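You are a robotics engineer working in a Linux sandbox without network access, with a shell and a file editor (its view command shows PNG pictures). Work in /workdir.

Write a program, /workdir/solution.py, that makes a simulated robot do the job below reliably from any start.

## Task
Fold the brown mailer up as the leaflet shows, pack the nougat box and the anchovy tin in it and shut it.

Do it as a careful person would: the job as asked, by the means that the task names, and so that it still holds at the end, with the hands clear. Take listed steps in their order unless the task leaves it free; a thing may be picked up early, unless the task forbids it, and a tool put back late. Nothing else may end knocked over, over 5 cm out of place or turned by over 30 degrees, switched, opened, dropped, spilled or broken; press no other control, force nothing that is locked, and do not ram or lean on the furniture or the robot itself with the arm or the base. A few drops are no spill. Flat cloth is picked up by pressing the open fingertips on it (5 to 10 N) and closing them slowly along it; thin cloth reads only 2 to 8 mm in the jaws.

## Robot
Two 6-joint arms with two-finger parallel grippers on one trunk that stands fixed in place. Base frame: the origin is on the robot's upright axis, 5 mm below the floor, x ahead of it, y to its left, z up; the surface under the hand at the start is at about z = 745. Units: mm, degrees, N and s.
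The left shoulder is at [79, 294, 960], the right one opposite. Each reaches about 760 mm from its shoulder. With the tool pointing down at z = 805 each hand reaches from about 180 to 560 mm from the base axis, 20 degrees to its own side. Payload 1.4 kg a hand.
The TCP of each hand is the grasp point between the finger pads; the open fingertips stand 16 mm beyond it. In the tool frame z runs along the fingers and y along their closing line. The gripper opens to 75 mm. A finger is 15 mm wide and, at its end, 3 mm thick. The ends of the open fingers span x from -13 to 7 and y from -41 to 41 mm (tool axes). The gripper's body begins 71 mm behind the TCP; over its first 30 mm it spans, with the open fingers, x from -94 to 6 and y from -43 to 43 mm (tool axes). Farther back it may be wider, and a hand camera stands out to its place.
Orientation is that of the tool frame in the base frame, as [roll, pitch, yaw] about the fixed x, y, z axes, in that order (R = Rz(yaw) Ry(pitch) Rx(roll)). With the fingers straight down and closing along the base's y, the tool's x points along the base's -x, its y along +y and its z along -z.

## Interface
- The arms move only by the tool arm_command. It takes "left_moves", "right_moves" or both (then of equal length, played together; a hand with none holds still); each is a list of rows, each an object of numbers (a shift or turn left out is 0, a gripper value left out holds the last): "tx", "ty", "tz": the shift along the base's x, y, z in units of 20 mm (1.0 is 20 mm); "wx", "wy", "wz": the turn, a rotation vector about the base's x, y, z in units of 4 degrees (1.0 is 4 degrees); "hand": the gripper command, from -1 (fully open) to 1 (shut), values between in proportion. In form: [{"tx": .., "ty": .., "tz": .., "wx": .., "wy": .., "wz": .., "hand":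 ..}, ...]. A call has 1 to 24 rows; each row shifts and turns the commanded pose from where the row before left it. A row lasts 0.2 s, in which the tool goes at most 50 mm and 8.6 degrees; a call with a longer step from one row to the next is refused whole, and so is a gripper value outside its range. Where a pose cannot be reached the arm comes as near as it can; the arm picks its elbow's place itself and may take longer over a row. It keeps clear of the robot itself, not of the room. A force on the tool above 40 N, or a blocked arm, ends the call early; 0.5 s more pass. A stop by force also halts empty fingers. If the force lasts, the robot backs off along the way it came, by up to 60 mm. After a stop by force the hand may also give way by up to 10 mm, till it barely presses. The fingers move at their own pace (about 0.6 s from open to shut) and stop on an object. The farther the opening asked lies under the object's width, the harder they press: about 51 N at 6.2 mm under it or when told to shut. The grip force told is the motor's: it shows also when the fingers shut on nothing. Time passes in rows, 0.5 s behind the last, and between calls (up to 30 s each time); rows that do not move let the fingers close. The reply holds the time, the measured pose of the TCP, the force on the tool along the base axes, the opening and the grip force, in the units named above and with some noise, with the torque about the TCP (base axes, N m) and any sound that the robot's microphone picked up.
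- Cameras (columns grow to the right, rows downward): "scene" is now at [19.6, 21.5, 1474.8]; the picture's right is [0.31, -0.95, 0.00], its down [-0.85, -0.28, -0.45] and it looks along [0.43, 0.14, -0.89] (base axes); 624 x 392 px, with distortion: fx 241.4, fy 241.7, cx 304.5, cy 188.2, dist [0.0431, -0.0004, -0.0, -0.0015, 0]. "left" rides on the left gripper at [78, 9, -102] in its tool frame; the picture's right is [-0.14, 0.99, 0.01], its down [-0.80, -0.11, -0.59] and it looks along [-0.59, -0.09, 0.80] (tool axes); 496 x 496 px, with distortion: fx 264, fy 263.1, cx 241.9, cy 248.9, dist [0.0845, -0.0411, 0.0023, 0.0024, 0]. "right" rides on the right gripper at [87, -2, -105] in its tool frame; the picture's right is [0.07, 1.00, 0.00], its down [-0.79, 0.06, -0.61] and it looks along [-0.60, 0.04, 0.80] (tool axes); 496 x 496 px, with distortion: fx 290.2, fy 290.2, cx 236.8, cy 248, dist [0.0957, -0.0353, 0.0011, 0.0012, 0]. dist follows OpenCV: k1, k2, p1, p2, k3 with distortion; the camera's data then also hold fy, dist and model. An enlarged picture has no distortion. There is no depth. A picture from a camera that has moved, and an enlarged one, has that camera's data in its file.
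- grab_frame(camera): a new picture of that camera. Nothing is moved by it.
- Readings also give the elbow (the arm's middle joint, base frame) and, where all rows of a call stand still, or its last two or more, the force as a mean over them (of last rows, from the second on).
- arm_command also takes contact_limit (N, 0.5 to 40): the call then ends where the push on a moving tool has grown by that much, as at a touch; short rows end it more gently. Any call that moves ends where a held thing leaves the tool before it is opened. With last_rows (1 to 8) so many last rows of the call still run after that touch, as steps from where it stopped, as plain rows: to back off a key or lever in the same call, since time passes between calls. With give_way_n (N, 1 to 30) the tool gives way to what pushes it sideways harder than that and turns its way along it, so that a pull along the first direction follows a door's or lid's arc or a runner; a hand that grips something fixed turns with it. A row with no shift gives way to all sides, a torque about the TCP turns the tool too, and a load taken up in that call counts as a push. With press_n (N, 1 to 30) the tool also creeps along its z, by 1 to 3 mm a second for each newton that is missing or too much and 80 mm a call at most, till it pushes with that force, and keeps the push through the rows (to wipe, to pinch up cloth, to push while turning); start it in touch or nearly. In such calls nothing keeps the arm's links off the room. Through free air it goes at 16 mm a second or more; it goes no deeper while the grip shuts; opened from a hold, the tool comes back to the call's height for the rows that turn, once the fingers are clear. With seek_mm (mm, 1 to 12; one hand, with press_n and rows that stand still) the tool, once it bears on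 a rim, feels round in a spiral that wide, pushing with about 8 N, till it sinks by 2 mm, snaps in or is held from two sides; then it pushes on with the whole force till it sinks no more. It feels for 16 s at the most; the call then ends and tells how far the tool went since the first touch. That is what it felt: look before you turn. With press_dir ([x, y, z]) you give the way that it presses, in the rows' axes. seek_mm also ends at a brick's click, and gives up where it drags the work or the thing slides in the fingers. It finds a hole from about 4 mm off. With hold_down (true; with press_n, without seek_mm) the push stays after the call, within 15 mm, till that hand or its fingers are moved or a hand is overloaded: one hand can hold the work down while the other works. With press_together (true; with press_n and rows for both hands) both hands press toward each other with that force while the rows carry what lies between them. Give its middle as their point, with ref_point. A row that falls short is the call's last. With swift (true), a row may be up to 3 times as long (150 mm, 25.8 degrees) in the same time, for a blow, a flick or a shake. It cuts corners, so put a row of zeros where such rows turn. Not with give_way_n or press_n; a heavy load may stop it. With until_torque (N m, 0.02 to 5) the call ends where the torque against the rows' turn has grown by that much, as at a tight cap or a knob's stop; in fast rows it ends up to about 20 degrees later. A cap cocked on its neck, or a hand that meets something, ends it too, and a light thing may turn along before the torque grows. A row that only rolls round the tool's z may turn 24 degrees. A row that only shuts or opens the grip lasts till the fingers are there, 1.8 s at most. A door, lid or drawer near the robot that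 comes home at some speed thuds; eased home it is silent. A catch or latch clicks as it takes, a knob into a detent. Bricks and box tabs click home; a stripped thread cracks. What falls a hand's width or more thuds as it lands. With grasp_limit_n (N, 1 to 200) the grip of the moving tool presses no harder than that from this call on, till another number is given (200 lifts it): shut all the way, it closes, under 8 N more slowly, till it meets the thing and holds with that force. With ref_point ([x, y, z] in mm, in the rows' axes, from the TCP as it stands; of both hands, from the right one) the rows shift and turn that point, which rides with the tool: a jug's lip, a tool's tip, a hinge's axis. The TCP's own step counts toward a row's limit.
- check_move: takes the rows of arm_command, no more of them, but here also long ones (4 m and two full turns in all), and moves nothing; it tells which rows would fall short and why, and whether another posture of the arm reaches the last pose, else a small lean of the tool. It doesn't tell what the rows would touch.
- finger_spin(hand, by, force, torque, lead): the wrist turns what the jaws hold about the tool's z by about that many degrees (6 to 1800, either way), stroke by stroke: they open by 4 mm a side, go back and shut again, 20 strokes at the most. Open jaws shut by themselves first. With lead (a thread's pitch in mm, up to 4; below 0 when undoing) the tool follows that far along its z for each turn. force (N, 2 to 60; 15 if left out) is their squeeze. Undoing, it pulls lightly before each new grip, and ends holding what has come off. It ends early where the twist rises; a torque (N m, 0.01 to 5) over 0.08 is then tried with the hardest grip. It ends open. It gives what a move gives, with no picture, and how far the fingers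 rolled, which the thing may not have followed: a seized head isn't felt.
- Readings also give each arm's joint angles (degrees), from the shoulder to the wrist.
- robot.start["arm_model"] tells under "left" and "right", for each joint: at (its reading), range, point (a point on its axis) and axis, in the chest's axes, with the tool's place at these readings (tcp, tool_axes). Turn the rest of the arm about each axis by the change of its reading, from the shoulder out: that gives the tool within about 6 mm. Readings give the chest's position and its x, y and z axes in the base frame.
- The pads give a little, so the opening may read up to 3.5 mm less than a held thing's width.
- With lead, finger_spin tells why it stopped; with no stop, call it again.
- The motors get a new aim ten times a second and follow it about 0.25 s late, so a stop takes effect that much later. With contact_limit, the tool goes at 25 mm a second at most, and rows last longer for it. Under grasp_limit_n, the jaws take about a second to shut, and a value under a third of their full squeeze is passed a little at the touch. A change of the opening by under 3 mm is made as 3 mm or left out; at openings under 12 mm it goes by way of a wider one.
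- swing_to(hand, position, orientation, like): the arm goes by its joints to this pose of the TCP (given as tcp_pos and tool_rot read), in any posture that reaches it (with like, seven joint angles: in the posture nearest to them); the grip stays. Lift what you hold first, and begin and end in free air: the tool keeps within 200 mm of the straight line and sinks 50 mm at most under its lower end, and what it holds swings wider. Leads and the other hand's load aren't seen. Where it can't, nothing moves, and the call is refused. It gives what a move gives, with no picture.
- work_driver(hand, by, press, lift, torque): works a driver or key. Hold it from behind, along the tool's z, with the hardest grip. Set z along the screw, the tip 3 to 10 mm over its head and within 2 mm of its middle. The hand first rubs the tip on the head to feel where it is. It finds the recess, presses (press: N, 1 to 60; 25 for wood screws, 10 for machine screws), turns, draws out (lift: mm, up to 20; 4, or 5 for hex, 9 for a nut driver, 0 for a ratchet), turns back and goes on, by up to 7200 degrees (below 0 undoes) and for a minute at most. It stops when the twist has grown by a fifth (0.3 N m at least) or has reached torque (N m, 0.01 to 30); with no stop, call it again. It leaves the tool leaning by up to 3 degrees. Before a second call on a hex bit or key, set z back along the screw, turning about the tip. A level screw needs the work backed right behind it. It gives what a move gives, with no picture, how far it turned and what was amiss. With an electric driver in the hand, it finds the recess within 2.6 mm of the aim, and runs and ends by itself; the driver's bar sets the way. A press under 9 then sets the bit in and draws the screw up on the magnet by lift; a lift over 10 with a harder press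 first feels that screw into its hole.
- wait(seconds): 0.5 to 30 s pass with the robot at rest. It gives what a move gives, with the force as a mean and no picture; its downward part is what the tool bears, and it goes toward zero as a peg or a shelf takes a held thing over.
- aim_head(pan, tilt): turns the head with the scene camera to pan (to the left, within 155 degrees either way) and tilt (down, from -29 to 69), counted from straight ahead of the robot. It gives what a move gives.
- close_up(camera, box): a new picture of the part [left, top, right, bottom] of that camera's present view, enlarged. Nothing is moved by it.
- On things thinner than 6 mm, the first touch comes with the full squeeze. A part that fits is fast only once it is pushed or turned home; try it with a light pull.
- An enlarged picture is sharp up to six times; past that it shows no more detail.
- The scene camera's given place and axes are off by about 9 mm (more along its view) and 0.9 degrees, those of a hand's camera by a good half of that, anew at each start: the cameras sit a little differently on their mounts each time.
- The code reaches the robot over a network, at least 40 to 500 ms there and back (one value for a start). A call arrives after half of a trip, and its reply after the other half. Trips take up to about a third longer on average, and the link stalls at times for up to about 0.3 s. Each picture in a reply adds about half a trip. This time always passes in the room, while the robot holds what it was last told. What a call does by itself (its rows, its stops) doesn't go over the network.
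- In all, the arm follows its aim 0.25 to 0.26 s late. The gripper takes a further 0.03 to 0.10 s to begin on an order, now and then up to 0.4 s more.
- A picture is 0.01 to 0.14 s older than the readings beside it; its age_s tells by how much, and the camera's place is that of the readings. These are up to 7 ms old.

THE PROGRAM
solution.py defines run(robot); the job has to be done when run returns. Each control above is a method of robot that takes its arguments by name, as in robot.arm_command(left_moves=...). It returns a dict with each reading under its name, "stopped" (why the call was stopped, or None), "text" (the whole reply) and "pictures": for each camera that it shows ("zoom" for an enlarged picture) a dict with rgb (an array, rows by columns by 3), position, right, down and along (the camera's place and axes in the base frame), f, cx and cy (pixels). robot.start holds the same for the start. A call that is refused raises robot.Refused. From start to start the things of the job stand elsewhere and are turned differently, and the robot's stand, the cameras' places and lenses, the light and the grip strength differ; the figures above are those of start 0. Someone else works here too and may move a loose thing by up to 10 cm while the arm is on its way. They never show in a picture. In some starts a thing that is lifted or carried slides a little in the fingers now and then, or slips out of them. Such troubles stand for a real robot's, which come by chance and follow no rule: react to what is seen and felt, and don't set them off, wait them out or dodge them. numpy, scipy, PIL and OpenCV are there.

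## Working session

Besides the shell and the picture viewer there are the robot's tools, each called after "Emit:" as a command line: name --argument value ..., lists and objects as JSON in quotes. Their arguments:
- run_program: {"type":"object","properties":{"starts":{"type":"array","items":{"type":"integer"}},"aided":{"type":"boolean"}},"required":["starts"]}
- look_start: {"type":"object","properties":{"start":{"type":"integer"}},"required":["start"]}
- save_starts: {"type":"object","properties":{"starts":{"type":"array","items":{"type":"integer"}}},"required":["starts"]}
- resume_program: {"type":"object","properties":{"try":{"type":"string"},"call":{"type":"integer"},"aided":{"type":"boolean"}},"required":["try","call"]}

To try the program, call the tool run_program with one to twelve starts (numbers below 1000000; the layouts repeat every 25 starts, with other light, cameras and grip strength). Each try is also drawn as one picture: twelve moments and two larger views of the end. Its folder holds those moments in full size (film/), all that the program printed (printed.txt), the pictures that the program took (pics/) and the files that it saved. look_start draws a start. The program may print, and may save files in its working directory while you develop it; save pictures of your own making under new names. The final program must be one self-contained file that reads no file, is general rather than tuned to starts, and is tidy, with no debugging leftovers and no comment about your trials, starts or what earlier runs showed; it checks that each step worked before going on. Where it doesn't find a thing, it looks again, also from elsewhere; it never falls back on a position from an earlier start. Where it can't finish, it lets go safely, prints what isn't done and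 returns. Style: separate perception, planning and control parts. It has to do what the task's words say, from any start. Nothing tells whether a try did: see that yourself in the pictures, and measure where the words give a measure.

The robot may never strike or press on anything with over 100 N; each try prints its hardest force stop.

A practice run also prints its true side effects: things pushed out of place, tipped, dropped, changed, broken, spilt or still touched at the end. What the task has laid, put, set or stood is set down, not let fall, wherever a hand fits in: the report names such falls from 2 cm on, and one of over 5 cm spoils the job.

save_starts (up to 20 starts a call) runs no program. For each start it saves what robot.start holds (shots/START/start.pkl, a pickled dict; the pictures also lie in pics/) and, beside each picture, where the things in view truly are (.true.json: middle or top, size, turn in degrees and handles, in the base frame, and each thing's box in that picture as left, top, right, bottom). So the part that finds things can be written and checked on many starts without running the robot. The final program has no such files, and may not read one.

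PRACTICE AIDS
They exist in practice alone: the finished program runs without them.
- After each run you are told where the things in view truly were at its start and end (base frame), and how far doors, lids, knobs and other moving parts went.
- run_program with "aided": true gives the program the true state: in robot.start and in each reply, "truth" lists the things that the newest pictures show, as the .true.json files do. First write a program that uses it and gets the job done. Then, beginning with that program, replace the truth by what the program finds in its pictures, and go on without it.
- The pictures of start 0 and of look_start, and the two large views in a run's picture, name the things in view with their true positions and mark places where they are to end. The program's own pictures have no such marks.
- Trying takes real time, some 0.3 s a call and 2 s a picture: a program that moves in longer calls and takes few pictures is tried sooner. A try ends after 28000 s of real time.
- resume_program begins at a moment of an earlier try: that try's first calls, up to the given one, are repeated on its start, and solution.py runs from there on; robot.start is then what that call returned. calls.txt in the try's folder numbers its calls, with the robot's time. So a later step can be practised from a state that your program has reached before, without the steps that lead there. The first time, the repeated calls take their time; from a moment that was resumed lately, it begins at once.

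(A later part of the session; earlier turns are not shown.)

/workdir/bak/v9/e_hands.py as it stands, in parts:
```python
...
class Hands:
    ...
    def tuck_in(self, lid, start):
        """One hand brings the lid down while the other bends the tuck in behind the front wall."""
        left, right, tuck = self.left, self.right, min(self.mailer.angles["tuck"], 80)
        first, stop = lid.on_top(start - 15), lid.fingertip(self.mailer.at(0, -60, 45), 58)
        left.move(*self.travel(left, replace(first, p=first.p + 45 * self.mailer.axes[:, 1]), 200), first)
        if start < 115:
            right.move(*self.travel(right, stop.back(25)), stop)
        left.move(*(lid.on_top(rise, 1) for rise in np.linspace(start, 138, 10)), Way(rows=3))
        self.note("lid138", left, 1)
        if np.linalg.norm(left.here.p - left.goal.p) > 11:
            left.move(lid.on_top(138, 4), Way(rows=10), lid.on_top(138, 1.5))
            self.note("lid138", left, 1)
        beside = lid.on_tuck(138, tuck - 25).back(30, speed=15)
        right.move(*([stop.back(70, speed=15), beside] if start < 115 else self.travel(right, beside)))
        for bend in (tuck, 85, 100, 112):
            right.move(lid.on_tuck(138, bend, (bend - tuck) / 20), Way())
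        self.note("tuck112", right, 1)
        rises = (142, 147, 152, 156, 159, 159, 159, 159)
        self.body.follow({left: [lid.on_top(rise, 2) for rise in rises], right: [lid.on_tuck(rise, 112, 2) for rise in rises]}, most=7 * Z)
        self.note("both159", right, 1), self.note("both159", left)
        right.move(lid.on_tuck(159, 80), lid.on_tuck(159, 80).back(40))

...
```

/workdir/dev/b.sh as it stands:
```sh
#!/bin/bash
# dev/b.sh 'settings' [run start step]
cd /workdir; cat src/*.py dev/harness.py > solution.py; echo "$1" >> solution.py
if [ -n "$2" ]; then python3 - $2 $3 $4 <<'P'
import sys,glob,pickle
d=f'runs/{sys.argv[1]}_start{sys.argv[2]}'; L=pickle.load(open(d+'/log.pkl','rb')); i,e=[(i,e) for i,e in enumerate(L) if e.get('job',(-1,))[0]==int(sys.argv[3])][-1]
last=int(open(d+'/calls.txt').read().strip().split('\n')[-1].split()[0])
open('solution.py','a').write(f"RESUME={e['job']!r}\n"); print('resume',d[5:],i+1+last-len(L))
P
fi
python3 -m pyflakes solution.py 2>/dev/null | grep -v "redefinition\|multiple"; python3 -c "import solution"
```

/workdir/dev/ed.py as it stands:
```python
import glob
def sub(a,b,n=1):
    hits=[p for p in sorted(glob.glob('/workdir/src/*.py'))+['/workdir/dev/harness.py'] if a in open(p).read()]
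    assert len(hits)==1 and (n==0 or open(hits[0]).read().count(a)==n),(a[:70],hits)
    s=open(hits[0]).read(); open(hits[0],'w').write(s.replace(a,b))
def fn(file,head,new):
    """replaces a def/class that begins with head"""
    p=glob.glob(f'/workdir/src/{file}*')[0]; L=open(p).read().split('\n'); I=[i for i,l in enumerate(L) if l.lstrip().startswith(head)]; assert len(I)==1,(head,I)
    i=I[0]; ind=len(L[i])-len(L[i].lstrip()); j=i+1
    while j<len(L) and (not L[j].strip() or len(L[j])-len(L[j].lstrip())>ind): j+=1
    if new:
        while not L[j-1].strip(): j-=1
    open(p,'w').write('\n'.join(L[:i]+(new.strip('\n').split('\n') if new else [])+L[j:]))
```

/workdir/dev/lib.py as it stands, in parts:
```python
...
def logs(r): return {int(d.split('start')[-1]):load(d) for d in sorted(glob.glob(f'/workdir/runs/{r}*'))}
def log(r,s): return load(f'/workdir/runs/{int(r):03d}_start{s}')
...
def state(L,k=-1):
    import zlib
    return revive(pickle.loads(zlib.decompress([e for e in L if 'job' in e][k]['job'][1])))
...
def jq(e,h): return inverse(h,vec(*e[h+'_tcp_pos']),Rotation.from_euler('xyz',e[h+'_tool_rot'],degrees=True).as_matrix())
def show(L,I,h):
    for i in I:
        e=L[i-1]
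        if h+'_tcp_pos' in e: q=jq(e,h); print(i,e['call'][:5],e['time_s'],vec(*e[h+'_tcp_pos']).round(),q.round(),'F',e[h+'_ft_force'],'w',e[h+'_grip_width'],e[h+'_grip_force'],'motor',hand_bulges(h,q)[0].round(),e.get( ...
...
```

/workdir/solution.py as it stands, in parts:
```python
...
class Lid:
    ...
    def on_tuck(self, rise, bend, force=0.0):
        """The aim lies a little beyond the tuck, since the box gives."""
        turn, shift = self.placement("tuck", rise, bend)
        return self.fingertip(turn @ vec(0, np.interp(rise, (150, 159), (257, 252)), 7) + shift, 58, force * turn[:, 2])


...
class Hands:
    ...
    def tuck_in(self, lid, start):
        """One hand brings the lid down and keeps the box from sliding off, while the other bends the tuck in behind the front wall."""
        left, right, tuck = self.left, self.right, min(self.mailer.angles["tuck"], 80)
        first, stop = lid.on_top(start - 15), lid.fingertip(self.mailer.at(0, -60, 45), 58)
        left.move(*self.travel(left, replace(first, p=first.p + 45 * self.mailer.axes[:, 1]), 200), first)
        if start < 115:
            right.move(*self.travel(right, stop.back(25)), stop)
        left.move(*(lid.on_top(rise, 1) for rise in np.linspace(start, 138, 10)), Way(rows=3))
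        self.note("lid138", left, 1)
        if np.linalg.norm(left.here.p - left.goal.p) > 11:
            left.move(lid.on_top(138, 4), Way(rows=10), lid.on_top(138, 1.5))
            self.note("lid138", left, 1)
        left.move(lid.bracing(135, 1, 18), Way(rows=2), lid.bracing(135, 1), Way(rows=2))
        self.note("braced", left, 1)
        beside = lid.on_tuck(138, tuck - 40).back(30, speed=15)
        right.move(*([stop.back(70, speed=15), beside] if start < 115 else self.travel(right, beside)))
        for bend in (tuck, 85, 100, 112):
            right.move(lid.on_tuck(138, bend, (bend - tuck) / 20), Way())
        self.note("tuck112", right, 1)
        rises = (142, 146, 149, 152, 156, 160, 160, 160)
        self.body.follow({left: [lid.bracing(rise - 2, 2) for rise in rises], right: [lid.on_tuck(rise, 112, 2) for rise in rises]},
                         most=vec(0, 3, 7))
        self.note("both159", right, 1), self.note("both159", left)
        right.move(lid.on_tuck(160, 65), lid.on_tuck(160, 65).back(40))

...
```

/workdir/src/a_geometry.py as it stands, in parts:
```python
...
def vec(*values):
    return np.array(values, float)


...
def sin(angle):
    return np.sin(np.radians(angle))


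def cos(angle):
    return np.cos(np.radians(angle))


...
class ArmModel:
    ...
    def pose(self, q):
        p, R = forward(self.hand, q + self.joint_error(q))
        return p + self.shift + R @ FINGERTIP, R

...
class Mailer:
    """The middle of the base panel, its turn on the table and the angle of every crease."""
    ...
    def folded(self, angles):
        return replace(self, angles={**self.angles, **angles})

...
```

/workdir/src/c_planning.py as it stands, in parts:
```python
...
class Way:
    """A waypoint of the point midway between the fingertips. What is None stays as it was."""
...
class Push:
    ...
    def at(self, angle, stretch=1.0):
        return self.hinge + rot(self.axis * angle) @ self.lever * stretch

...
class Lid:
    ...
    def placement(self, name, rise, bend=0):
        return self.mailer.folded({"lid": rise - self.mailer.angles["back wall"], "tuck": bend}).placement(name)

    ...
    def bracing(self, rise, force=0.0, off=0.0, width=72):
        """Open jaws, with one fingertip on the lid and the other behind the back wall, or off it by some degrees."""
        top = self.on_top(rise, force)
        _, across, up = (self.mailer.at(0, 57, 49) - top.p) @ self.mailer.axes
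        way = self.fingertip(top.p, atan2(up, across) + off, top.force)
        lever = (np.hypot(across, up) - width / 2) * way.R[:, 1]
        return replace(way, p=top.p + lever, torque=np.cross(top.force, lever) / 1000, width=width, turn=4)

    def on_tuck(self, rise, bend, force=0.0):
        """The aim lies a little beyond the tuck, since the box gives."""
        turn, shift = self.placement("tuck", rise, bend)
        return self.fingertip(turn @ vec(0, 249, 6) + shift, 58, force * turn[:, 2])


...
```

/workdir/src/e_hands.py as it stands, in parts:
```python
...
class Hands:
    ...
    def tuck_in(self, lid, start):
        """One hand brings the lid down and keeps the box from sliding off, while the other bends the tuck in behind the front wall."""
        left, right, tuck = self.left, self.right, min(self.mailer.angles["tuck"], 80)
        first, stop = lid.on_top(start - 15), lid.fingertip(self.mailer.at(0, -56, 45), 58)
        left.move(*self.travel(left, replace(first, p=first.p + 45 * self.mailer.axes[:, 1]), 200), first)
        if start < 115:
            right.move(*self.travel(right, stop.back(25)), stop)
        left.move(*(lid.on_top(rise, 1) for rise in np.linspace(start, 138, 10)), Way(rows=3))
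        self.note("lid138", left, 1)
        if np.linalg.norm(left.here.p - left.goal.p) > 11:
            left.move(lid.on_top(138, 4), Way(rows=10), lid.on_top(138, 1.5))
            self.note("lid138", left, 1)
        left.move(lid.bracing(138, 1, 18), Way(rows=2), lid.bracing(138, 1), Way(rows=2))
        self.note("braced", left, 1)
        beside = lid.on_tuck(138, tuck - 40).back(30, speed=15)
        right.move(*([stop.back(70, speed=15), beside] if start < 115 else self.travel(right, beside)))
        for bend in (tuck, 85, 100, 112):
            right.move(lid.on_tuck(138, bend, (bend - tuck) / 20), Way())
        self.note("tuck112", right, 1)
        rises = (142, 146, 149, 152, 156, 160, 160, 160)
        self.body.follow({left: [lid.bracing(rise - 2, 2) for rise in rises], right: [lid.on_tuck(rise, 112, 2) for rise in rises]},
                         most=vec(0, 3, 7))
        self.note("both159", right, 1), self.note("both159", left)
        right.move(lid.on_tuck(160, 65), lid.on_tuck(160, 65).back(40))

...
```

```bash
cd /workdir && python3 - <<'P'
exec(open('/workdir/dev/ed.py').read())
sub('''vec(0, np.interp(rise, (150, 159), (257, 252)), 7) + shift''','''vec(0, 249, 6) + shift''')
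sub('''self.mailer.at(0, -60, 45), 58)''','''self.mailer.at(0, -56, 45), 58)''')
sub('''lid.bracing(135, 1, 18), Way(rows=2), lid.bracing(135, 1), Way(rows=2)''','''lid.bracing(138, 1, 18), Way(rows=2), lid.bracing(138, 1), Way(rows=2)''')
P
sed -n '/    def squeeze_side/,/    def [a-r,t-z]/p' src/e_hands.py; python3 - <<'P'
exec(open('/workdir/dev/lib.py').read())
show(log(96,8016),range(573,579),'left'); print(); show(log(96,8024),range(507,513),'right'); print(); show(log(96,8012),range(230,234),'left')
P
```

```text
    def squeeze_side(self, arm):
        """Squeezes a rolled side till its tabs are over their slots, wipes them in with a light grip and lets go."""
        arm.move(Way(width=15), Way(rows=3), Way(width=0), Way(rows=12), grasp_limit_n=52)
        self.note(f"squeezed {arm.squeeze}", arm, 1)
        arm.move(Way(rows=5), grasp_limit_n=7)
        for _ in range(3):
            if arm.squeeze > 18 and not self.tabs_clicked:  # the gripper has left the small change out
                arm.move(Way(width=14), Way(rows=3), Way(width=8), Way(rows=7), grasp_limit_n=200)
                self.note(f"regrip {arm.squeeze}", arm, 1)
        if not self.tabs_clicked and arm.opening < 12:
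            arm.move(arm.here.above(-11, force=-15 * Z, speed=1.2), Way(rows=4))
            self.note(f"seat {arm.squeeze}", arm, 1)
        arm.move(replace(arm.here, rows=3, **SLACK))
        self.let_go(arm, 30, 70)
        self.note("free", arm, 1)

    def press_side(self, arm):
573 arm_c 972.4 [398. 161. 752.] [-26.  29. 129.  -5.  14.  21.] F [-4.6, 3.7, 22.6] w 2.0 56.3 motor [414. 126. 952.] 
574 arm_c 973.7 [402. 162. 754.] [-26.  29. 129.  -6.  14.  21.] F [-0.8, 1.5, 4.5] w 2.0 55.7 motor [415. 126. 954.] 
575 arm_c 975.0 [398. 161. 752.] [-26.  29. 129.  -5.  14.  21.] F [-4.1, 4.0, 21.9] w 2.0 56.0 motor [415. 126. 951.] 
577 arm_c 976.9 [403. 160. 754.] [-26.  29. 129.  -6.  14.  21.] F [-0.8, -0.8, 2.7] w 2.0 55.4 motor [416. 125. 954.] 
578 arm_c 980.4 [368. 157. 815.] [-29.  13. 133.   6.  15.  24.] F [3.5, -1.6, -0.4] w 16.0 0.1 motor [ 379.  121. 1015.] 

508 arm_c 856.3 [423. -68. 770.] [ 34.  40. 102.  20. -12. -29.] F [4.0, 2.8, 0.7] w 8.6 52.7 motor [459. -27. 964.] 
510 arm_c 858.1 [423. -68. 770.] [ 34.  40. 102.  20. -12. -29.] F [2.3, 1.7, -0.7] w 9.2 9.5 motor [459. -27. 964.] 
511 arm_c 860.8 [421. -68. 754.] [ 34.  42. 102.  18. -11. -29.] F [-1.7, -0.5, 3.8] w 9.2 5.2 motor [459. -28. 949.] click, click
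512 arm_c 864.2 [421. -68. 755.] [ 34.  42. 102.  18. -11. -29.] F [0.4, -1.0, 3.1] w 9.2 4.9 motor [459. -27. 950.] 

230 arm_c 430.9 [340.   4. 762.] [-44.  47.  89.  41.   5.  43.] F [-3.2, 2.2, 17.5] w 72.2 0.1 motor [420. -53. 936.] 
231 arm_c 433.7 [341.   8. 761.] [-44.  46.  90.  40.   6.  42.] F [0.0, -2.2, 22.1] w 63.8 14.8 motor [420. -50. 936.] 
232 arm_c 439.0 [343.  16. 774.] [-35.  36. 112.  14. -16.  38.] F [-1.4, 0.6, 3.8] w 58.3 0.2 motor [432.  44. 952.] 
233 arm_c 445.2 [334.  44. 838.] [-32.  23. 114.  25. -17.  35.] F [2.5, -2.4, -0.9] w 72.2 0.0 motor [ 424.   74. 1016.] 
```

```bash
cd /workdir && grep -n -B9 -A14 "^NOTE 577" runs/096_start8016/out.txt | cut -d- -f2- | cut -c1-140; dev/b.sh 'watch_tuck(); spoil_first()'
```

```text
. raised #541 t920 r e[2 -1 -2] F[0 0 0] w0.0 | 397 69 -88 riw=1 row=44 rwt=1
LOOK #545 t929 q0.99 405 64 -88 (+8 -5 -1 -0) row=44
. clamped #549 t942 l e[-3 3 0] F[0 0 -14] w2.4 | 401 72 -86
. outer #552 t950 r e[-2 1 -1] F[0 1 0] w53.6 | 401 72 -86 rbe=89 row=80
. over #563 t962 r e[2 5 2] F[0 0 -2] w47.6 | 401 72 -86 riw=15 row=89 rwt=98
. down #569 t968 r e[-2 1 -3] F[0 0 -3] w47.8 | 401 72 -86 riw=50
NOTE 572 ['stopped in row 1 (right hand): the held thing left the tool'] ['roll_side', 'mv']
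NOTE 574 ['stopped in row 1 (right hand): the held thing left the tool'] ['roll_side', 'mv']
. shut #576 t975 r e[3 4 -1] F[-1 -1 1] w13.6 | 401 72 -86 riw=104 rwt=71
69:NOTE 577 ['stopped in row 5 (left hand): the force on the tool passed its limit at 48 N '] ['squeeze_side', 'mv']
TROUBLE a move was cut short: stopped in row 5 (left hand): the force on the tool passed its limit
LOOK #586 t1000 q0.97 410 65 -87 (+10 -5 -1 -0) fw=85 row=90 rwt=116 riw=66
LOOK #593 t1022 q0.98 398 56 -89 (+9 -5 -1 +0) fw=84 rwt=114(79) riw=68(100)
NOTE 596 ['heard: click, click'] ['squeeze_side', 'mv']
. squeezed 56.3 #597 t1038 r e[-2 2 2] F[0 0 0] w8.5 | 389 62 -89 lbe=86 lfe=86 riw=100 rwt=81
. free #601 t1044 r e[4 4 2] F[0 0 0] w30.3 | 389 62 -89
. top [-1.6, -0.3, 22.3] #605 t1058 r e[-5 -5 -11] F[0 0 -22] w0.0 | 389 62 -89 riw=86 rwt=95
LOOK #608 t1064 q0.99 398 56 -89 (+9 -5 -1 +0) fw=87 rwt=111(93) riw=72(86)
== 7 roll in the left side #609 t1066 cpu33
. lifted #613 t1081 l e[-3 0 0] F[0 0 0] w0.0 | 386 57 -89 tilt1
. under #616 t1086 l e[0 3 -1] F[0 0 0] w0.0 | 389 55 -90 liw=4 low=7 lwt=4
. raised #621 t1098 l e[4 2 -1] F[0 0 0] w0.0 | 389 55 -90 liw=1 low=43 lwt=1
LOOK #625 t1106 q0.98 399 50 -90 (+10 -5 -1 +0) low=41(43)
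. clamped #629 t1118 r e[-2 1 0] F[0 0 -14] w8.7 | 391 56 -90 riw=88 rwt=93
```

Emit:
run_program --starts '[8008,8022,8024,7005,8023,8109]' --aided true

```text
start 8008: the program ran to its end; ended at 1569 s after 758 calls; force stops 0; side effects: none; picture: runs/097_start8008/film.png
truly, at the start (base frame, mm): brown mailer middle [414.0, 80.0, 739.0], turned -63.0 degrees; nougat box middle [394.0, 475.0, 746.0], turned 127.0 degrees; brown mailer inside top [417.0, 82.0, 740.0], turned -63.0 degrees; anchovy tin middle [470.0, -245.0, 747.0], turned -9.0 degrees; brown mailer left wall top middle [343.0, 221.0, 739.0], turned to 0.0 degrees (shut 90.0, open 0.0); brown mailer left outer wall middle [358.0, 191.0, 739.0], turned to -0.0 degrees (shut 90.0, open 0.0); brown mailer left inner wall middle [328.0, 251.0, 739.0], turned to 0.0 degrees (shut 90.0, open 0.0); brown mailer left front ear middle [289.0, 144.0, 739.0], turned to -0.0 degrees (shut 90.0, open 0.0); brown mailer right front ear middle [391.0, -59.0, 739.0], turned to -0.0 degrees (shut 90.0, open 0.0); brown mailer left back ear middle [437.0, 219.0, 739.0], turned to 0.0 degrees (shut 90.0, open 0.0); brown mailer front wall middle [339.0, 42.0, 739.0], turned to 0.0 degrees (shut 90.0, open 0.0); brown mailer right outer wall middle [470.0, -31.0, 739.0], turned to -0.0 degrees (shut 90.0, open 0.0); brown mailer right wall top middle [485.0, -61.0, 739.0], turned to 0.0 degrees (shut 90.0, open 0.0); brown mailer back wall middle [490.0, 118.0, 739.0], turned to -0.0 degrees (shut 90.0, open 0.0); brown mailer right inner wall middle [500.0, -91.0, 739.0], turned to 0.0 degrees (shut 90.0, open 0.0); brown mailer left lid wing middle [517.0, 249.0, 739.0], turned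 to 0.0 degrees (shut 90.0, open 0.0)
truly, at the end (base frame, mm): brown mailer middle [408.0, -7.0, 739.0], turned -2.0 degrees; brown mailer left wall top middle [318.0, -4.0, 800.0], turned to 92.8 degrees (shut 90.0, open 0.0); brown mailer front wall middle [406.0, -61.0, 769.0], turned to 89.3 degrees (shut 90.0, open 0.0); brown mailer tuck flap middle [406.0, -58.0, 768.0], turned to 88.2 degrees (shut 90.0, open 0.0); brown mailer left lid wing middle [326.0, -3.0, 775.0], turned to 91.4 degrees (shut 90.0, open 0.0); brown mailer left outer wall middle [314.0, -4.0, 770.0], turned to 89.6 degrees (shut 90.0, open 0.0); brown mailer left inner wall middle [321.0, -4.0, 770.0], turned to 86.5 degrees (shut 90.0, open 0.0); brown mailer lid middle [408.0, -6.0, 798.0], turned to 91.4 degrees (shut 90.0, open 0.0); brown mailer left back ear middle [319.0, 26.0, 768.0], turned to 89.5 degrees (shut 90.0, open 0.0); brown mailer right front ear middle [497.0, -40.0, 768.0], turned to 89.5 degrees (shut 90.0, open 0.0); brown mailer right wall top middle [498.0, -10.0, 800.0], turned to 92.6 degrees (shut 90.0, open 0.0); brown mailer right lid wing middle [488.0, -8.0, 775.0], turned to 93.8 degrees (shut 90.0, open 0.0); brown mailer right inner wall middle [494.0, -10.0, 770.0], turned to 86.7 degrees (shut 90.0, open 0.0); brown mailer back wall middle [410.0, 47.0, 770.0], turned to 91.1 degrees (shut 90.0, open 0.0); brown mailer right outer wall middle [501.0, -10.0, 770.0], turned to 89.6 degrees (shut 90.0, open 0.0); mailer leaflet middle [711.0, -250.0, 870.0], turned -96.0 degrees
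truly, parts that move: brown mailer left wall top turns from 90 (shut) to 0 (open) degrees: 0 at the start, 0 to 99.7 on the way, 92.8 at the end; brown mailer left outer wall turns from 90 (shut) to 0 (open) degrees: -0 at the start, -0 to 90.4 on the way, 89.6 at the end; brown mailer left inner wall turns from 90 (shut) to 0 (open) degrees: 0 at the start, 0 to 109.8 on the way, 86.5 at the end; brown mailer left front ear turns from 90 (shut) to 0 (open) degrees: -0 at the start, -76 to 147.4 on the way, 89.5 at the end; brown mailer right front ear turns from 90 (shut) to 0 (open) degrees: -0 at the start, -76 to 145.9 on the way, 89.5 at the end; brown mailer left back ear turns from 90 (shut) to 0 (open) degrees: 0 at the start, -73.3 to 146.3 on the way, 89.5 at the end; brown mailer front wall turns from 90 (shut) to 0 (open) degrees: 0 at the start, 0 to 160.3 on the way, 89.3 at the end; brown mailer right outer wall turns from 90 (shut) to 0 (open) degrees: -0 at the start, -0 to 90.4 on the way, 89.6 at the end

start 8022: the program ran to its end; ended at 1516 s after 870 calls; force stops 0; side effects: none; picture: runs/097_start8022/film.png
truly, at the start (base frame, mm): brown mailer middle [469.0, 74.0, 739.0], turned -76.0 degrees; nougat box middle [436.0, -301.0, 746.0], turned -117.0 degrees; brown mailer inside top [472.0, 75.0, 740.0], turned -76.0 degrees; anchovy tin middle [401.0, 414.0, 748.0], turned 98.0 degrees; brown mailer left front ear middle [361.0, 165.0, 739.0], turned to -0.0 degrees (shut 90.0, open 0.0); brown mailer left outer wall middle [439.0, 195.0, 739.0], turned to -0.0 degrees (shut 90.0, open 0.0); brown mailer left wall top middle [431.0, 228.0, 739.0], turned to 0.0 degrees (shut 90.0, open 0.0); brown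 mailer left inner wall middle [424.0, 260.0, 739.0], turned to 0.0 degrees (shut 90.0, open 0.0); brown mailer front wall middle [387.0, 54.0, 739.0], turned to 0.0 degrees (shut 90.0, open 0.0); brown mailer left back ear middle [523.0, 204.0, 739.0], turned to 0.0 degrees (shut 90.0, open 0.0); brown mailer right front ear middle [414.0, -56.0, 739.0], turned to -0.0 degrees (shut 90.0, open 0.0); brown mailer back wall middle [551.0, 94.0, 739.0], turned to -0.0 degrees (shut 90.0, open 0.0); brown mailer left lid wing middle [607.0, 215.0, 739.0], turned to 0.0 degrees (shut 90.0, open 0.0); brown mailer right outer wall middle [498.0, -46.0, 739.0], turned to -0.0 degrees (shut 90.0, open 0.0); brown mailer right wall top middle [506.0, -79.0, 739.0], turned to 0.0 degrees (shut 90.0, open 0.0); brown mailer right inner wall middle [513.0, -112.0, 739.0], turned to 0.0 degrees (shut 90.0, open 0.0)
truly, at the end (base frame, mm): brown mailer middle [417.0, 13.0, 739.0], turned 3.0 degrees; brown mailer left wall top middle [327.0, 9.0, 800.0], turned to 92.7 degrees (shut 90.0, open 0.0); brown mailer front wall middle [419.0, -41.0, 769.0], turned to 89.4 degrees (shut 90.0, open 0.0); brown mailer tuck flap middle [419.0, -38.0, 768.0], turned to 88.1 degrees (shut 90.0, open 0.0); brown mailer left lid wing middle [337.0, 11.0, 775.0], turned to 94.8 degrees (shut 90.0, open 0.0); brown mailer left outer wall middle [323.0, 9.0, 770.0], turned to 89.6 degrees (shut 90.0, open 0.0); brown mailer left inner wall middle [330.0, 9.0, 770.0], turned to 86.6 degrees (shut 90.0, open 0.0); brown mailer lid middle [417.0, 14.0, 798.0], turned to 91.5 degrees (shut 90.0, open 0.0); brown mailer left back ear middle [325.0, 39.0, 768.0], turned to 89.5 degrees (shut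 90.0, open 0.0); brown mailer back wall middle [414.0, 67.0, 770.0], turned to 91.0 degrees (shut 90.0, open 0.0); brown mailer right front ear middle [508.0, -13.0, 768.0], turned to 89.5 degrees (shut 90.0, open 0.0); brown mailer right wall top middle [507.0, 18.0, 800.0], turned to 92.3 degrees (shut 90.0, open 0.0); brown mailer right lid wing middle [497.0, 18.0, 775.0], turned to 95.2 degrees (shut 90.0, open 0.0); brown mailer right inner wall middle [503.0, 18.0, 770.0], turned to 87.0 degrees (shut 90.0, open 0.0); brown mailer right outer wall middle [510.0, 18.0, 770.0], turned to 89.6 degrees (shut 90.0, open 0.0)
truly, parts that move: brown mailer left front ear turns from 90 (shut) to 0 (open) degrees: -0 at the start, -78.5 to 145.6 on the way, 89.5 at the end; brown mailer left outer wall turns from 90 (shut) to 0 (open) degrees: -0 at the start, -0 to 90.4 on the way, 89.6 at the end; brown mailer left wall top turns from 90 (shut) to 0 (open) degrees: 0 at the start, 0 to 98.6 on the way, 92.7 at the end; brown mailer left inner wall turns from 90 (shut) to 0 (open) degrees: 0 at the start, 0 to 106.8 on the way, 86.6 at the end; brown mailer front wall turns from 90 (shut) to 0 (open) degrees: 0 at the start, 0 to 161.1 on the way, 89.4 at the end; brown mailer left back ear turns from 90 (shut) to 0 (open) degrees: 0 at the start, -74.8 to 148.4 on the way, 89.5 at the end; brown mailer right front ear turns from 90 (shut) to 0 (open) degrees: -0 at the start, -78.5 to 152.7 on the way, 89.5 at the end; brown mailer back wall turns from 90 (shut) to 0 (open) degrees: -0 at the start, -0 to 160 on the way, 91 at the end

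start 8024: the program ran to its end; ended at 1419 s after 768 calls; force stops 0; side effects: none; picture: runs/097_start8024/film.png
truly, at the start (base frame, mm): brown mailer middle [464.0, 58.0, 735.0], turned -61.0 degrees; nougat box middle [554.0, 356.0, 742.0], turned 30.0 degrees; brown mailer inside top [468.0, 60.0, 736.0], turned -61.0 degrees; anchovy tin middle [545.0, -338.0, 743.0], turned -48.0 degrees; brown mailer right front ear middle [446.0, -81.0, 735.0], turned to -0.0 degrees (shut 90.0, open 0.0); brown mailer front wall middle [391.0, 18.0, 735.0], turned to 0.0 degrees (shut 90.0, open 0.0); steel barrel middle [253.0, 708.0, 781.0], turned -41.0 degrees; brown mailer right outer wall middle [524.0, -51.0, 735.0], turned to -0.0 degrees (shut 90.0, open 0.0); brown mailer right wall top middle [540.0, -80.0, 735.0], turned to 0.0 degrees (shut 90.0, open 0.0); brown mailer left front ear middle [337.0, 118.0, 735.0], turned to -0.0 degrees (shut 90.0, open 0.0); brown mailer right inner wall middle [556.0, -109.0, 735.0], turned to 0.0 degrees (shut 90.0, open 0.0); brown mailer left inner wall middle [372.0, 226.0, 735.0], turned to 0.0 degrees (shut 90.0, open 0.0); brown mailer left wall top middle [388.0, 197.0, 735.0], turned to 0.0 degrees (shut 90.0, open 0.0); brown mailer left outer wall middle [405.0, 167.0, 735.0], turned to -0.0 degrees (shut 90.0, open 0.0); brown mailer right back ear middle [592.0, -2.0, 735.0], turned to -0.0 degrees (shut 90.0, open 0.0); brown mailer back wall middle [539.0, 99.0, 735.0], turned to -0.0 degrees (shut 90.0, open 0.0)
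truly, at the end (base frame, mm): brown mailer middle [417.0, 0.0, 735.0], turned -1.0 degrees; brown mailer left front ear middle [326.0, -29.0, 764.0], turned to 89.5 degrees (shut 90.0, open 0.0); brown mailer left wall top middle [327.0, 2.0, 796.0], turned to 92.8 degrees (shut 90.0, open 0.0); brown mailer front wall middle [416.0, -54.0, 765.0], turned to 89.2 degrees (shut 90.0, open 0.0); brown mailer tuck flap middle [416.0, -51.0, 764.0], turned to 88.2 degrees (shut 90.0, open 0.0); brown mailer left lid wing middle [334.0, 3.0, 771.0], turned to 89.0 degrees (shut 90.0, open 0.0); brown mailer left outer wall middle [323.0, 2.0, 766.0], turned to 89.6 degrees (shut 90.0, open 0.0); brown mailer left inner wall middle [330.0, 2.0, 766.0], turned to 86.5 degrees (shut 90.0, open 0.0); brown mailer lid middle [417.0, 0.0, 794.0], turned to 91.3 degrees (shut 90.0, open 0.0); brown mailer left back ear middle [327.0, 31.0, 764.0], turned to 89.5 degrees (shut 90.0, open 0.0); brown mailer right front ear middle [506.0, -32.0, 764.0], turned to 89.5 degrees (shut 90.0, open 0.0); brown mailer right wall top middle [507.0, -2.0, 796.0], turned to 92.3 degrees (shut 90.0, open 0.0); brown mailer back wall middle [418.0, 53.0, 766.0], turned to 91.2 degrees (shut 90.0, open 0.0); brown mailer right lid wing middle [499.0, -1.0, 771.0], turned to 89.0 degrees (shut 90.0, open 0.0); brown mailer right inner wall middle [503.0, -2.0, 766.0], turned to 87.0 degrees (shut 90.0, open 0.0); brown mailer right outer wall middle [510.0, -2.0, 766.0], turned to 89.6 degrees (shut 90.0, open 0.0)
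truly, parts that move: brown mailer right front ear turns from 90 (shut) to 0 (open) degrees: -0 at the start, -76.2 to 145.3 on the way, 89.5 at the end; brown mailer front wall turns from 90 (shut) to 0 (open) degrees: 0 at the start, 0 to 160.4 on the way, 89.2 at the end; brown mailer right outer wall turns from 90 (shut) to 0 (open) degrees: -0 at the start, -0 to 90.4 on the way, 89.6 at the end; brown mailer right wall top turns from 90 (shut) to 0 (open) degrees: 0 at the start, 0 to 99.5 on the way, 92.3 at the end; brown mailer left front ear turns from 90 (shut) to 0 (open) degrees: -0 at the start, -76.2 to 146.4 on the way, 89.5 at the end; brown mailer right inner wall turns from 90 (shut) to 0 (open) degrees: 0 at the start, 0 to 110.3 on the way, 87 at the end; brown mailer left inner wall turns from 90 (shut) to 0 (open) degrees: 0 at the start, 0 to 111 on the way, 86.5 at the end; brown mailer left wall top turns from 90 (shut) to 0 (open) degrees: 0 at the start, 0 to 99.7 on the way, 92.8 at the end

start 7005: the program ran to its end; ended at 1520 s after 845 calls; force stops 2, the hardest at 52 N; side effects: none; picture: runs/097_start7005/film.png
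truly, at the start (base frame, mm): brown mailer middle [450.0, -121.0, 748.0], turned -107.0 degrees; nougat box middle [595.0, 167.0, 755.0], turned 126.0 degrees; brown mailer inside top [454.0, -122.0, 750.0], turned -107.0 degrees; anchovy tin middle [374.0, -380.0, 756.0], turned -35.0 degrees; brown mailer right inner wall middle [394.0, -304.0, 748.0], turned to 0.0 degrees (shut 90.0, open 0.0); brown mailer right wall top middle [404.0, -272.0, 748.0], turned to 0.0 degrees (shut 90.0, open 0.0); brown mailer right outer wall middle [414.0, -240.0, 748.0], turned to -0.0 degrees (shut 90.0, open 0.0); brown mailer right front ear middle [337.0, -205.0, 748.0], turned to -0.0 degrees (shut 90.0, open 0.0); brown mailer right back ear middle [496.0, -254.0, 748.0], turned to -0.0 degrees (shut 90.0, open 0.0); brown mailer front wall middle [370.0, -96.0, 748.0], turned to 0.0 degrees (shut 90.0, open 0.0); brown mailer right lid wing middle [580.0, -270.0, 748.0], turned to 0.0 degrees (shut 90.0, open 0.0); brown mailer back wall middle [531.0, -146.0, 748.0], turned to -0.0 degrees (shut 90.0, open 0.0); piston middle [388.0, 671.0, 771.0], turned -46.0 degrees; brown mailer lid middle [610.0, -170.0, 748.0], turned to -0.0 degrees (shut 90.0, open 0.0); steel barrel middle [528.0, 643.0, 792.0], turned -44.0 degrees; mailer leaflet middle [636.0, -547.0, 879.0], turned -113.0 degrees
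truly, at the end (base frame, mm): brown mailer middle [424.0, -3.0, 748.0], turned -1.0 degrees; brown mailer left wall top middle [334.0, -1.0, 809.0], turned to 92.7 degrees (shut 90.0, open 0.0); brown mailer front wall middle [423.0, -57.0, 778.0], turned to 89.4 degrees (shut 90.0, open 0.0); brown mailer tuck flap middle [423.0, -54.0, 777.0], turned to 88.1 degrees (shut 90.0, open 0.0); brown mailer left lid wing middle [342.0, 0.0, 784.0], turned to 89.8 degrees (shut 90.0, open 0.0); brown mailer left outer wall middle [330.0, -1.0, 779.0], turned to 89.6 degrees (shut 90.0, open 0.0); brown mailer left inner wall middle [338.0, -1.0, 779.0], turned to 86.6 degrees (shut 90.0, open 0.0); brown mailer lid middle [424.0, -2.0, 807.0], turned to 91.5 degrees (shut 90.0, open 0.0); brown mailer left back ear middle [335.0, 29.0, 777.0], turned to 89.5 degrees (shut 90.0, open 0.0); brown mailer right front ear middle [513.0, -36.0, 777.0], turned to 89.5 degrees (shut 90.0, open 0.0); brown mailer right wall top middle [514.0, -5.0, 809.0], turned to 92.4 degrees (shut 90.0, open 0.0); brown mailer right lid wing middle [505.0, -4.0, 784.0], turned to 93.2 degrees (shut 90.0, open 0.0); brown mailer back wall middle [425.0, 51.0, 779.0], turned to 91.0 degrees (shut 90.0, open 0.0); brown mailer right inner wall middle [510.0, -5.0, 779.0], turned to 86.9 degrees (shut 90.0, open 0.0); brown mailer right outer wall middle [517.0, -5.0, 779.0], turned to 89.6 degrees (shut 90.0, open 0.0); piston middle [388.0, 671.0, 771.0], turned -46.0 degrees
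truly, parts that move: brown mailer right inner wall turns from 90 (shut) to 0 (open) degrees: 0 at the start, 0 to 110.4 on the way, 86.9 at the end; brown mailer right wall top turns from 90 (shut) to 0 (open) degrees: 0 at the start, 0 to 99 on the way, 92.4 at the end; brown mailer right outer wall turns from 90 (shut) to 0 (open) degrees: -0 at the start, -0 to 90.4 on the way, 89.6 at the end; brown mailer right front ear turns from 90 (shut) to 0 (open) degrees: -0 at the start, -74.5 to 145.8 on the way, 89.5 at the end; brown mailer right back ear turns from 90 (shut) to 0 (open) degrees: -0 at the start, -74.1 to 145.2 on the way, 89.5 at the end; brown mailer front wall turns from 90 (shut) to 0 (open) degrees: 0 at the start, 0 to 159.9 on the way, 89.4 at the end; brown mailer right lid wing turns from 90 (shut) to 0 (open) degrees: 0 at the start, 0 to 160.5 on the way, 93.2 at the end; brown mailer back wall turns from 90 (shut) to 0 (open) degrees: -0 at the start, -0 to 159.8 on the way, 91 at the end

start 8023: the program ran to its end; ended at 1516 s after 794 calls; force stops 0; side effects: none; picture: runs/097_start8023/film.png
truly, at the start (base frame, mm): brown mailer middle [443.0, 118.0, 746.0], turned -94.0 degrees; nougat box middle [523.0, 442.0, 753.0], turned 141.0 degrees; brown mailer inside top [447.0, 118.0, 747.0], turned -94.0 degrees; anchovy tin middle [383.0, -288.0, 755.0], turned 159.0 degrees; brown mailer right front ear middle [353.0, 10.0, 746.0], turned to -0.0 degrees (shut 90.0, open 0.0); brown mailer right inner wall middle [431.0, -72.0, 746.0], turned to 0.0 degrees (shut 90.0, open 0.0); brown mailer right wall top middle [434.0, -39.0, 746.0], turned to -0.0 degrees (shut 90.0, open 0.0); brown mailer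 right outer wall middle [436.0, -5.0, 746.0], turned to -0.0 degrees (shut 90.0, open 0.0); brown mailer front wall middle [359.0, 124.0, 746.0], turned to 0.0 degrees (shut 90.0, open 0.0); brown mailer left front ear middle [367.0, 237.0, 746.0], turned to -0.0 degrees (shut 90.0, open 0.0); brown mailer right back ear middle [519.0, 0.0, 746.0], turned to -0.0 degrees (shut 90.0, open 0.0); brown mailer left outer wall middle [451.0, 242.0, 746.0], turned to -0.0 degrees (shut 90.0, open 0.0); brown mailer left wall top middle [453.0, 276.0, 746.0], turned to 0.0 degrees (shut 90.0, open 0.0); brown mailer left inner wall middle [455.0, 309.0, 746.0], turned to 0.0 degrees (shut 90.0, open 0.0); brown mailer back wall middle [528.0, 113.0, 746.0], turned to -0.0 degrees (shut 90.0, open 0.0); brown mailer right lid wing middle [604.0, 4.0, 746.0], turned to 0.0 degrees (shut 90.0, open 0.0)
truly, at the end (base frame, mm): brown mailer middle [403.0, 0.0, 746.0], turned -1.0 degrees; brown mailer left front ear middle [312.0, -30.0, 775.0], turned to 89.5 degrees (shut 90.0, open 0.0); brown mailer left wall top middle [313.0, 1.0, 807.0], turned to 92.4 degrees (shut 90.0, open 0.0); brown mailer front wall middle [402.0, -55.0, 776.0], turned to 89.2 degrees (shut 90.0, open 0.0); brown mailer tuck flap middle [402.0, -52.0, 775.0], turned to 88.3 degrees (shut 90.0, open 0.0); brown mailer left lid wing middle [321.0, 1.0, 782.0], turned to 91.0 degrees (shut 90.0, open 0.0); brown mailer left outer wall middle [309.0, 1.0, 777.0], turned to 89.6 degrees (shut 90.0, open 0.0); brown mailer left inner wall middle [316.0, 1.0, 777.0], turned to 87.0 degrees (shut 90.0, open 0.0); brown mailer lid middle [403.0, 0.0, 805.0], turned to 91.3 degrees (shut 90.0, open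 0.0); brown mailer left back ear middle [313.0, 30.0, 775.0], turned to 89.5 degrees (shut 90.0, open 0.0); brown mailer right front ear middle [493.0, -32.0, 775.0], turned to 89.5 degrees (shut 90.0, open 0.0); brown mailer right wall top middle [493.0, -1.0, 807.0], turned to 91.4 degrees (shut 90.0, open 0.0); brown mailer right lid wing middle [485.0, 0.0, 782.0], turned to 90.6 degrees (shut 90.0, open 0.0); brown mailer back wall middle [403.0, 53.0, 777.0], turned to 91.2 degrees (shut 90.0, open 0.0); brown mailer right inner wall middle [489.0, -1.0, 777.0], turned to 87.9 degrees (shut 90.0, open 0.0); brown mailer right outer wall middle [496.0, -1.0, 777.0], turned to 89.6 degrees (shut 90.0, open 0.0)
truly, parts that move: brown mailer right front ear turns from 90 (shut) to 0 (open) degrees: -0 at the start, -76.2 to 148.7 on the way, 89.5 at the end; brown mailer right inner wall turns from 90 (shut) to 0 (open) degrees: 0 at the start, 0 to 109.1 on the way, 87.9 at the end; brown mailer right wall top turns from 90 (shut) to 0 (open) degrees: -0 at the start, -0.1 to 98.6 on the way, 91.4 at the end; brown mailer right outer wall turns from 90 (shut) to 0 (open) degrees: -0 at the start, -0 to 90.4 on the way, 89.6 at the end; brown mailer front wall turns from 90 (shut) to 0 (open) degrees: 0 at the start, 0 to 160.4 on the way, 89.2 at the end; brown mailer left front ear turns from 90 (shut) to 0 (open) degrees: -0 at the start, -76.2 to 145.6 on the way, 89.5 at the end; brown mailer right back ear turns from 90 (shut) to 0 (open) degrees: -0 at the start, -77.1 to 147.6 on the way, 89.5 at the end; brown mailer left outer wall turns from 90 (shut) to 0 (open) degrees: -0 at the start, -0.2 to 90.4 on the way, 89.6 at the end

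start 8109: the program ran to its end; ended at 1626 s after 852 calls; force stops 0; side effects: none; picture: runs/097_start8109/film.png
truly, at the start (base frame, mm): brown mailer middle [362.0, 42.0, 746.0], turned -78.0 degrees; nougat box middle [373.0, -394.0, 753.0], turned 135.0 degrees; brown mailer inside top [366.0, 43.0, 747.0], turned -78.0 degrees; anchovy tin middle [453.0, 316.0, 755.0], turned -49.0 degrees; brown mailer right inner wall middle [401.0, -145.0, 746.0], turned to 0.0 degrees (shut 90.0, open 0.0); brown mailer right wall top middle [394.0, -112.0, 746.0], turned to -0.0 degrees (shut 90.0, open 0.0); brown mailer right front ear middle [304.0, -86.0, 746.0], turned to -0.0 degrees (shut 90.0, open 0.0); brown mailer right outer wall middle [388.0, -79.0, 746.0], turned to -0.0 degrees (shut 90.0, open 0.0); brown mailer left outer wall middle [337.0, 164.0, 746.0], turned to -0.0 degrees (shut 90.0, open 0.0); brown mailer left front ear middle [258.0, 137.0, 746.0], turned to -0.0 degrees (shut 90.0, open 0.0); brown mailer right back ear middle [467.0, -52.0, 746.0], turned to 0.0 degrees (shut 90.0, open 0.0); brown mailer left wall top middle [330.0, 197.0, 746.0], turned to 0.0 degrees (shut 90.0, open 0.0); brown mailer left inner wall middle [324.0, 230.0, 746.0], turned to 0.0 degrees (shut 90.0, open 0.0); brown mailer front wall middle [280.0, 25.0, 746.0], turned to 0.0 degrees (shut 90.0, open 0.0); brown mailer left back ear middle [421.0, 171.0, 746.0], turned to 0.0 degrees (shut 90.0, open 0.0); brown mailer back wall middle [445.0, 60.0, 746.0], turned to -0.0 degrees (shut 90.0, open 0.0)
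truly, at the end (base frame, mm): brown mailer left wall top middle [319.0, 5.0, 807.0], turned to 92.7 degrees (shut 90.0, open 0.0); brown mailer front wall middle [410.0, -48.0, 776.0], turned to 89.4 degrees (shut 90.0, open 0.0); brown mailer tuck flap middle [410.0, -45.0, 775.0], turned to 88.1 degrees (shut 90.0, open 0.0); brown mailer left lid wing middle [328.0, 6.0, 782.0], turned to 91.8 degrees (shut 90.0, open 0.0); brown mailer left outer wall middle [315.0, 5.0, 776.0], turned to 89.6 degrees (shut 90.0, open 0.0); brown mailer left inner wall middle [323.0, 5.0, 776.0], turned to 86.6 degrees (shut 90.0, open 0.0); brown mailer lid middle [409.0, 7.0, 804.0], turned to 91.5 degrees (shut 90.0, open 0.0); brown mailer left back ear middle [318.0, 34.0, 774.0], turned to 89.5 degrees (shut 90.0, open 0.0); steel barrel middle [326.0, 645.0, 793.0], turned -144.0 degrees; brown mailer right front ear middle [500.0, -23.0, 775.0], turned to 89.5 degrees (shut 90.0, open 0.0); brown mailer right wall top middle [499.0, 8.0, 807.0], turned to 92.2 degrees (shut 90.0, open 0.0); brown mailer back wall middle [408.0, 60.0, 776.0], turned to 91.0 degrees (shut 90.0, open 0.0); brown mailer right lid wing middle [489.0, 9.0, 782.0], turned to 95.8 degrees (shut 90.0, open 0.0); brown mailer right inner wall middle [495.0, 7.0, 776.0], turned to 87.1 degrees (shut 90.0, open 0.0); brown mailer right outer wall middle [502.0, 8.0, 776.0], turned to 89.6 degrees (shut 90.0, open 0.0); mailer leaflet middle [606.0, -433.0, 877.0], turned -107.0 degrees
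truly, parts that move: brown mailer right inner wall turns from 90 (shut) to 0 (open) degrees: 0 at the start, 0 to 102.3 on the way, 87.1 at the end; brown mailer right wall top turns from 90 (shut) to 0 (open) degrees: -0 at the start, -0 to 98.7 on the way, 92.2 at the end; brown mailer right front ear turns from 90 (shut) to 0 (open) degrees: -0 at the start, -74.9 to 146.2 on the way, 89.5 at the end; brown mailer right outer wall turns from 90 (shut) to 0 (open) degrees: -0 at the start, -0 to 90.4 on the way, 89.6 at the end; brown mailer left outer wall turns from 90 (shut) to 0 (open) degrees: -0 at the start, -0 to 90.4 on the way, 89.6 at the end; brown mailer left front ear turns from 90 (shut) to 0 (open) degrees: -0 at the start, -74.9 to 149.7 on the way, 89.5 at the end; brown mailer right back ear turns from 90 (shut) to 0 (open) degrees: 0 at the start, -73.8 to 150.3 on the way, 89.5 at the end; brown mailer left wall top turns from 90 (shut) to 0 (open) degrees: 0 at the start, 0 to 98.7 on the way, 92.7 at the end
```

```bash
cd /workdir && cat > dev/tk.py <<'P'
exec(open('/workdir/dev/lib.py').read())
for s,L in logs(sys.argv[1]).items():
    S=state(L); mr=S['right']['model']; txt=open(f'/workdir/runs/{sys.argv[1]}_start{s}/out.txt').read()
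    print(s,[l[:60] for l in txt.split('\n') if l.startswith(('SPOIL','EXC','DONE','TROUBLE'))])
    for i,e in enumerate(L):
        if 'pic' not in e: continue
        t={x['name'].replace('brown mailer ',''):x for x in e.get('truth') or []}
        if 'fit' in e: M=Mailer(**e['fit']); y0=t['brown mailer']['centre'][1] if 'brown mailer' in t else np.nan
        tag=e['pic']['tag']
        if e['step']==12 and ('tuck112' in tag or 'tk' in tag) and 'lid' in t and 'tuck flap' in t:
            rise=91.2+t['lid']['now']; b=t['tuck flap']['now']
            if 'tuck112' in tag:
                dy=t['brown mailer']['centre'][1]-y0; done=0; turn,sh=replace(M,centre=M.centre+dy*Y).folded({'back wall':91.2,'lid':rise-91.2,'tuck':b}).placement('tuck')
                print(f"   rise{rise:.0f} t{b:.0f} dy{dy:.0f} finger {(turn.T@(mr.pose(jq(e['state'],'right'))[0]-sh))[1:].round()}",end=' ')
            elif not done and 104.7*sin(rise)+54.6*sin(rise+b)<2: done=1; print(f"-> rise{rise:.0f} t{b:.0f} clear{102.7+104.7*cos(rise)+54.6*cos(rise+b):.0f}")
P
python3 dev/tk.py 097
```

```text
7005 ['TROUBLE a move was cut short: stopped in row 7 (left hand): ', 'TROUBLE a move was cut short: stopped in row 12 (right hand)', 'SPOIL', 'DONE']
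   rise134 t94 dy-2 finger [256.  -1.] -> rise152 t95 clear-11
   rise144 t112 dy2 finger [245.   3.] -> rise150 t113 clear5
8008 ['DONE']
   rise134 t123 dy-2 finger [259.  -2.] -> rise149 t126 clear18
8022 ['SPOIL', 'DONE']
   rise138 t91 dy1 finger [249.  -4.] -> rise152 t93 clear-13
   rise146 t112 dy5 finger [241.   0.] -> rise148 t114 clear6
8023 ['DONE']
   rise134 t124 dy-2 finger [258.  -1.] -> rise151 t127 clear19
8024 ['DONE']
   rise134 t123 dy-1 finger [258.  -2.] -> rise150 t126 clear17
8109 ['SPOIL', 'DONE']
   rise136 t90 dy0 finger [252.  -3.] -> rise154 t92 clear-14
   rise145 t110 dy5 finger [241.   0.] -> rise151 t112 clear4
```

```bash
cd /workdir && mkdir -p bak/v10 && cp src/*.py bak/v10/ && grep -B6 -A4 "^TROUBLE" runs/097_start7005/out.txt | sed 's/the force on the tool passed its limit//' | cut -c1-140; sed -n '/    def clamp/,/    def [a-b,d-z]/p;/    def roll_side/,/    def squeeze_side/p;/    def press_side/,/    def fold_wing/p' src/e_hands.py
```

```text
. outer #521 t869 r e[-2 2 1] F[0 1 0] w54.2 | 438 -6 -91 rbe=89 rfe=88 row=83 rwt=3
. over #532 t880 r e[1 4 2] F[0 0 -2] w45.4 | 438 -6 -91 riw=13 row=90 rwt=99
. down #538 t886 r e[-1 2 -1] F[0 0 -3] w45.4 | 438 -6 -91 riw=44
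. shut #543 t890 r e[1 3 1] F[0 1 0] w15.6 | 438 -6 -91 riw=101 rwt=71
NOTE 544 ['stopped in row 1 (right hand): the held thing left the tool'] ['squeeze_side', 'mv']
NOTE 545 ['stopped in row 7 (left hand):  at 52 N '] ['squeeze_side', 'mv']
TROUBLE a move was cut short: stopped in row 7 (left hand): 
LOOK #554 t916 q0.97 441 -5 -90 (+2 +2 +2 +1) row=90 rwt=118 riw=59
. squeezed 55.8 #558 t935 r e[-1 3 -1] F[0 0 0] w8.4 | 438 -7 -91 lbe=86 lfe=85 riw=108
NOTE 560 ['heard: click, click', 'stopped in row 12 (right hand):  at 41 N '] ['squeeze_side', 'mv']
TROUBLE a move was cut short: stopped in row 12 (right hand): the force on the tool passed its lim
LOOK #569 t962 q0.96 440 -5 -90 (+2 +2 +2 +1) fw=87
. squeezed 56.2 #573 t979 r e[-1 2 1] F[0 0 0] w8.6 | 438 -7 -90 fw=88 riw=98 rwt=82
. free #577 t985 r e[6 2 4] F[0 0 0] w30.4 | 438 -7 -90
. top [-0.3, 1.9, 23.5] #581 t998 r e[-5 -4 -10] F[0 0 -23] w0.0 | 438 -7 -90 riw=86 rwt=95
    def clamp(self, arm, way, press=0):
        """Comes down astride a side and shuts the jaws on it."""
        over = way.above(self.mailer.centre[2] + 75 - way.p[2], width=45)
        arm.move(*self.travel(arm, over), Way(), way.above(8, speed=12), Way(width=18, rows=3), replace(way, speed=4),
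                 Way(force=-press * Z, rows=4), Way(width=0, rows=5), Way(rows=4), grasp_limit_n=35)

    def hold_side(self, arm):
    def roll_side(self, side):
        """Stands an outer wall up, rolls the inner wall over the ears and works its tabs into their slots."""
        arm, holder, roll = self.body.arms[side], self.body.arms[OTHER[side]], Roll(self.mailer, side)
        self.hold_side(holder)
        self.body.clicks = self.presses = 0
        arm.move(*self.travel(arm, roll.beneath(130, 18)), roll.beneath(100, 35), roll.beneath(100, 50, 0, 20),
                 roll.beneath(100, 65, 0.5, 54), roll.beneath(99, 82, 1, 54), grasp_limit_n=40)
        self.note("outer", arm, 2)
        arm.follow([roll.astride(distance, height, 58, 54, 1.5) for distance, height in ((122, 52), (113, 51), (104, 47))])
        arm.follow([roll.astride(103, 48, lean, min(54, 46 + lean / 3), 0, 2 * cos(lean), 0.04) for lean in (48, 38, 28, 18, 8, 0)])
        self.note("over", arm, 1)
        arm.follow([roll.astride(98, z, 0, 46, 0.5, 3, 0.04) for z in (42, 35, 28, 21, 18)])
        self.note("down", arm, 1)
        if arm.here.p[2] - arm.goal.p[2] > 25:
            raise Trouble(f"the {side} inner wall does not go down")
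        arm.follow([roll.astride(96, 17, 0, width, 1) for width in (38, 30, 22, 15)], grasp_limit_n=46)
        self.note("shut", arm, 1)
        self.squeeze_side(arm)
        self.let_go(holder, 30, 85)
        self.press_side(arm)
        self.expect(on_side(side, ROLLED))

    def squeeze_side(self, arm):
    def press_side(self, arm):
        """Presses on a rolled side with a finger's flank, which takes its tabs to the bottom of their slots."""
        leaning = self.mailer.axes @ rot(90 * Z) @ tilted(arm.hand, 52, 22)
        self.press(arm, Way(self.mailer.at(-78 * SIDE[arm.hand], 0, 62), leaning, width=0), 23)
        self.body.wait(6)
        self.note(f"top {arm.felt}", arm, 1)
        self.lift_off(arm)
        self.presses += 1

    def seat_tabs(self, side):
        """Takes hold of a side that is rolled in already, and works its tabs home."""
        arm = self.body.arms[side]
        self.clamp(arm, self.astride(arm, 4, 18, 24))
        self.squeeze_side(arm)
        self.press_side(arm)

    def fold_wing(self, side):
```

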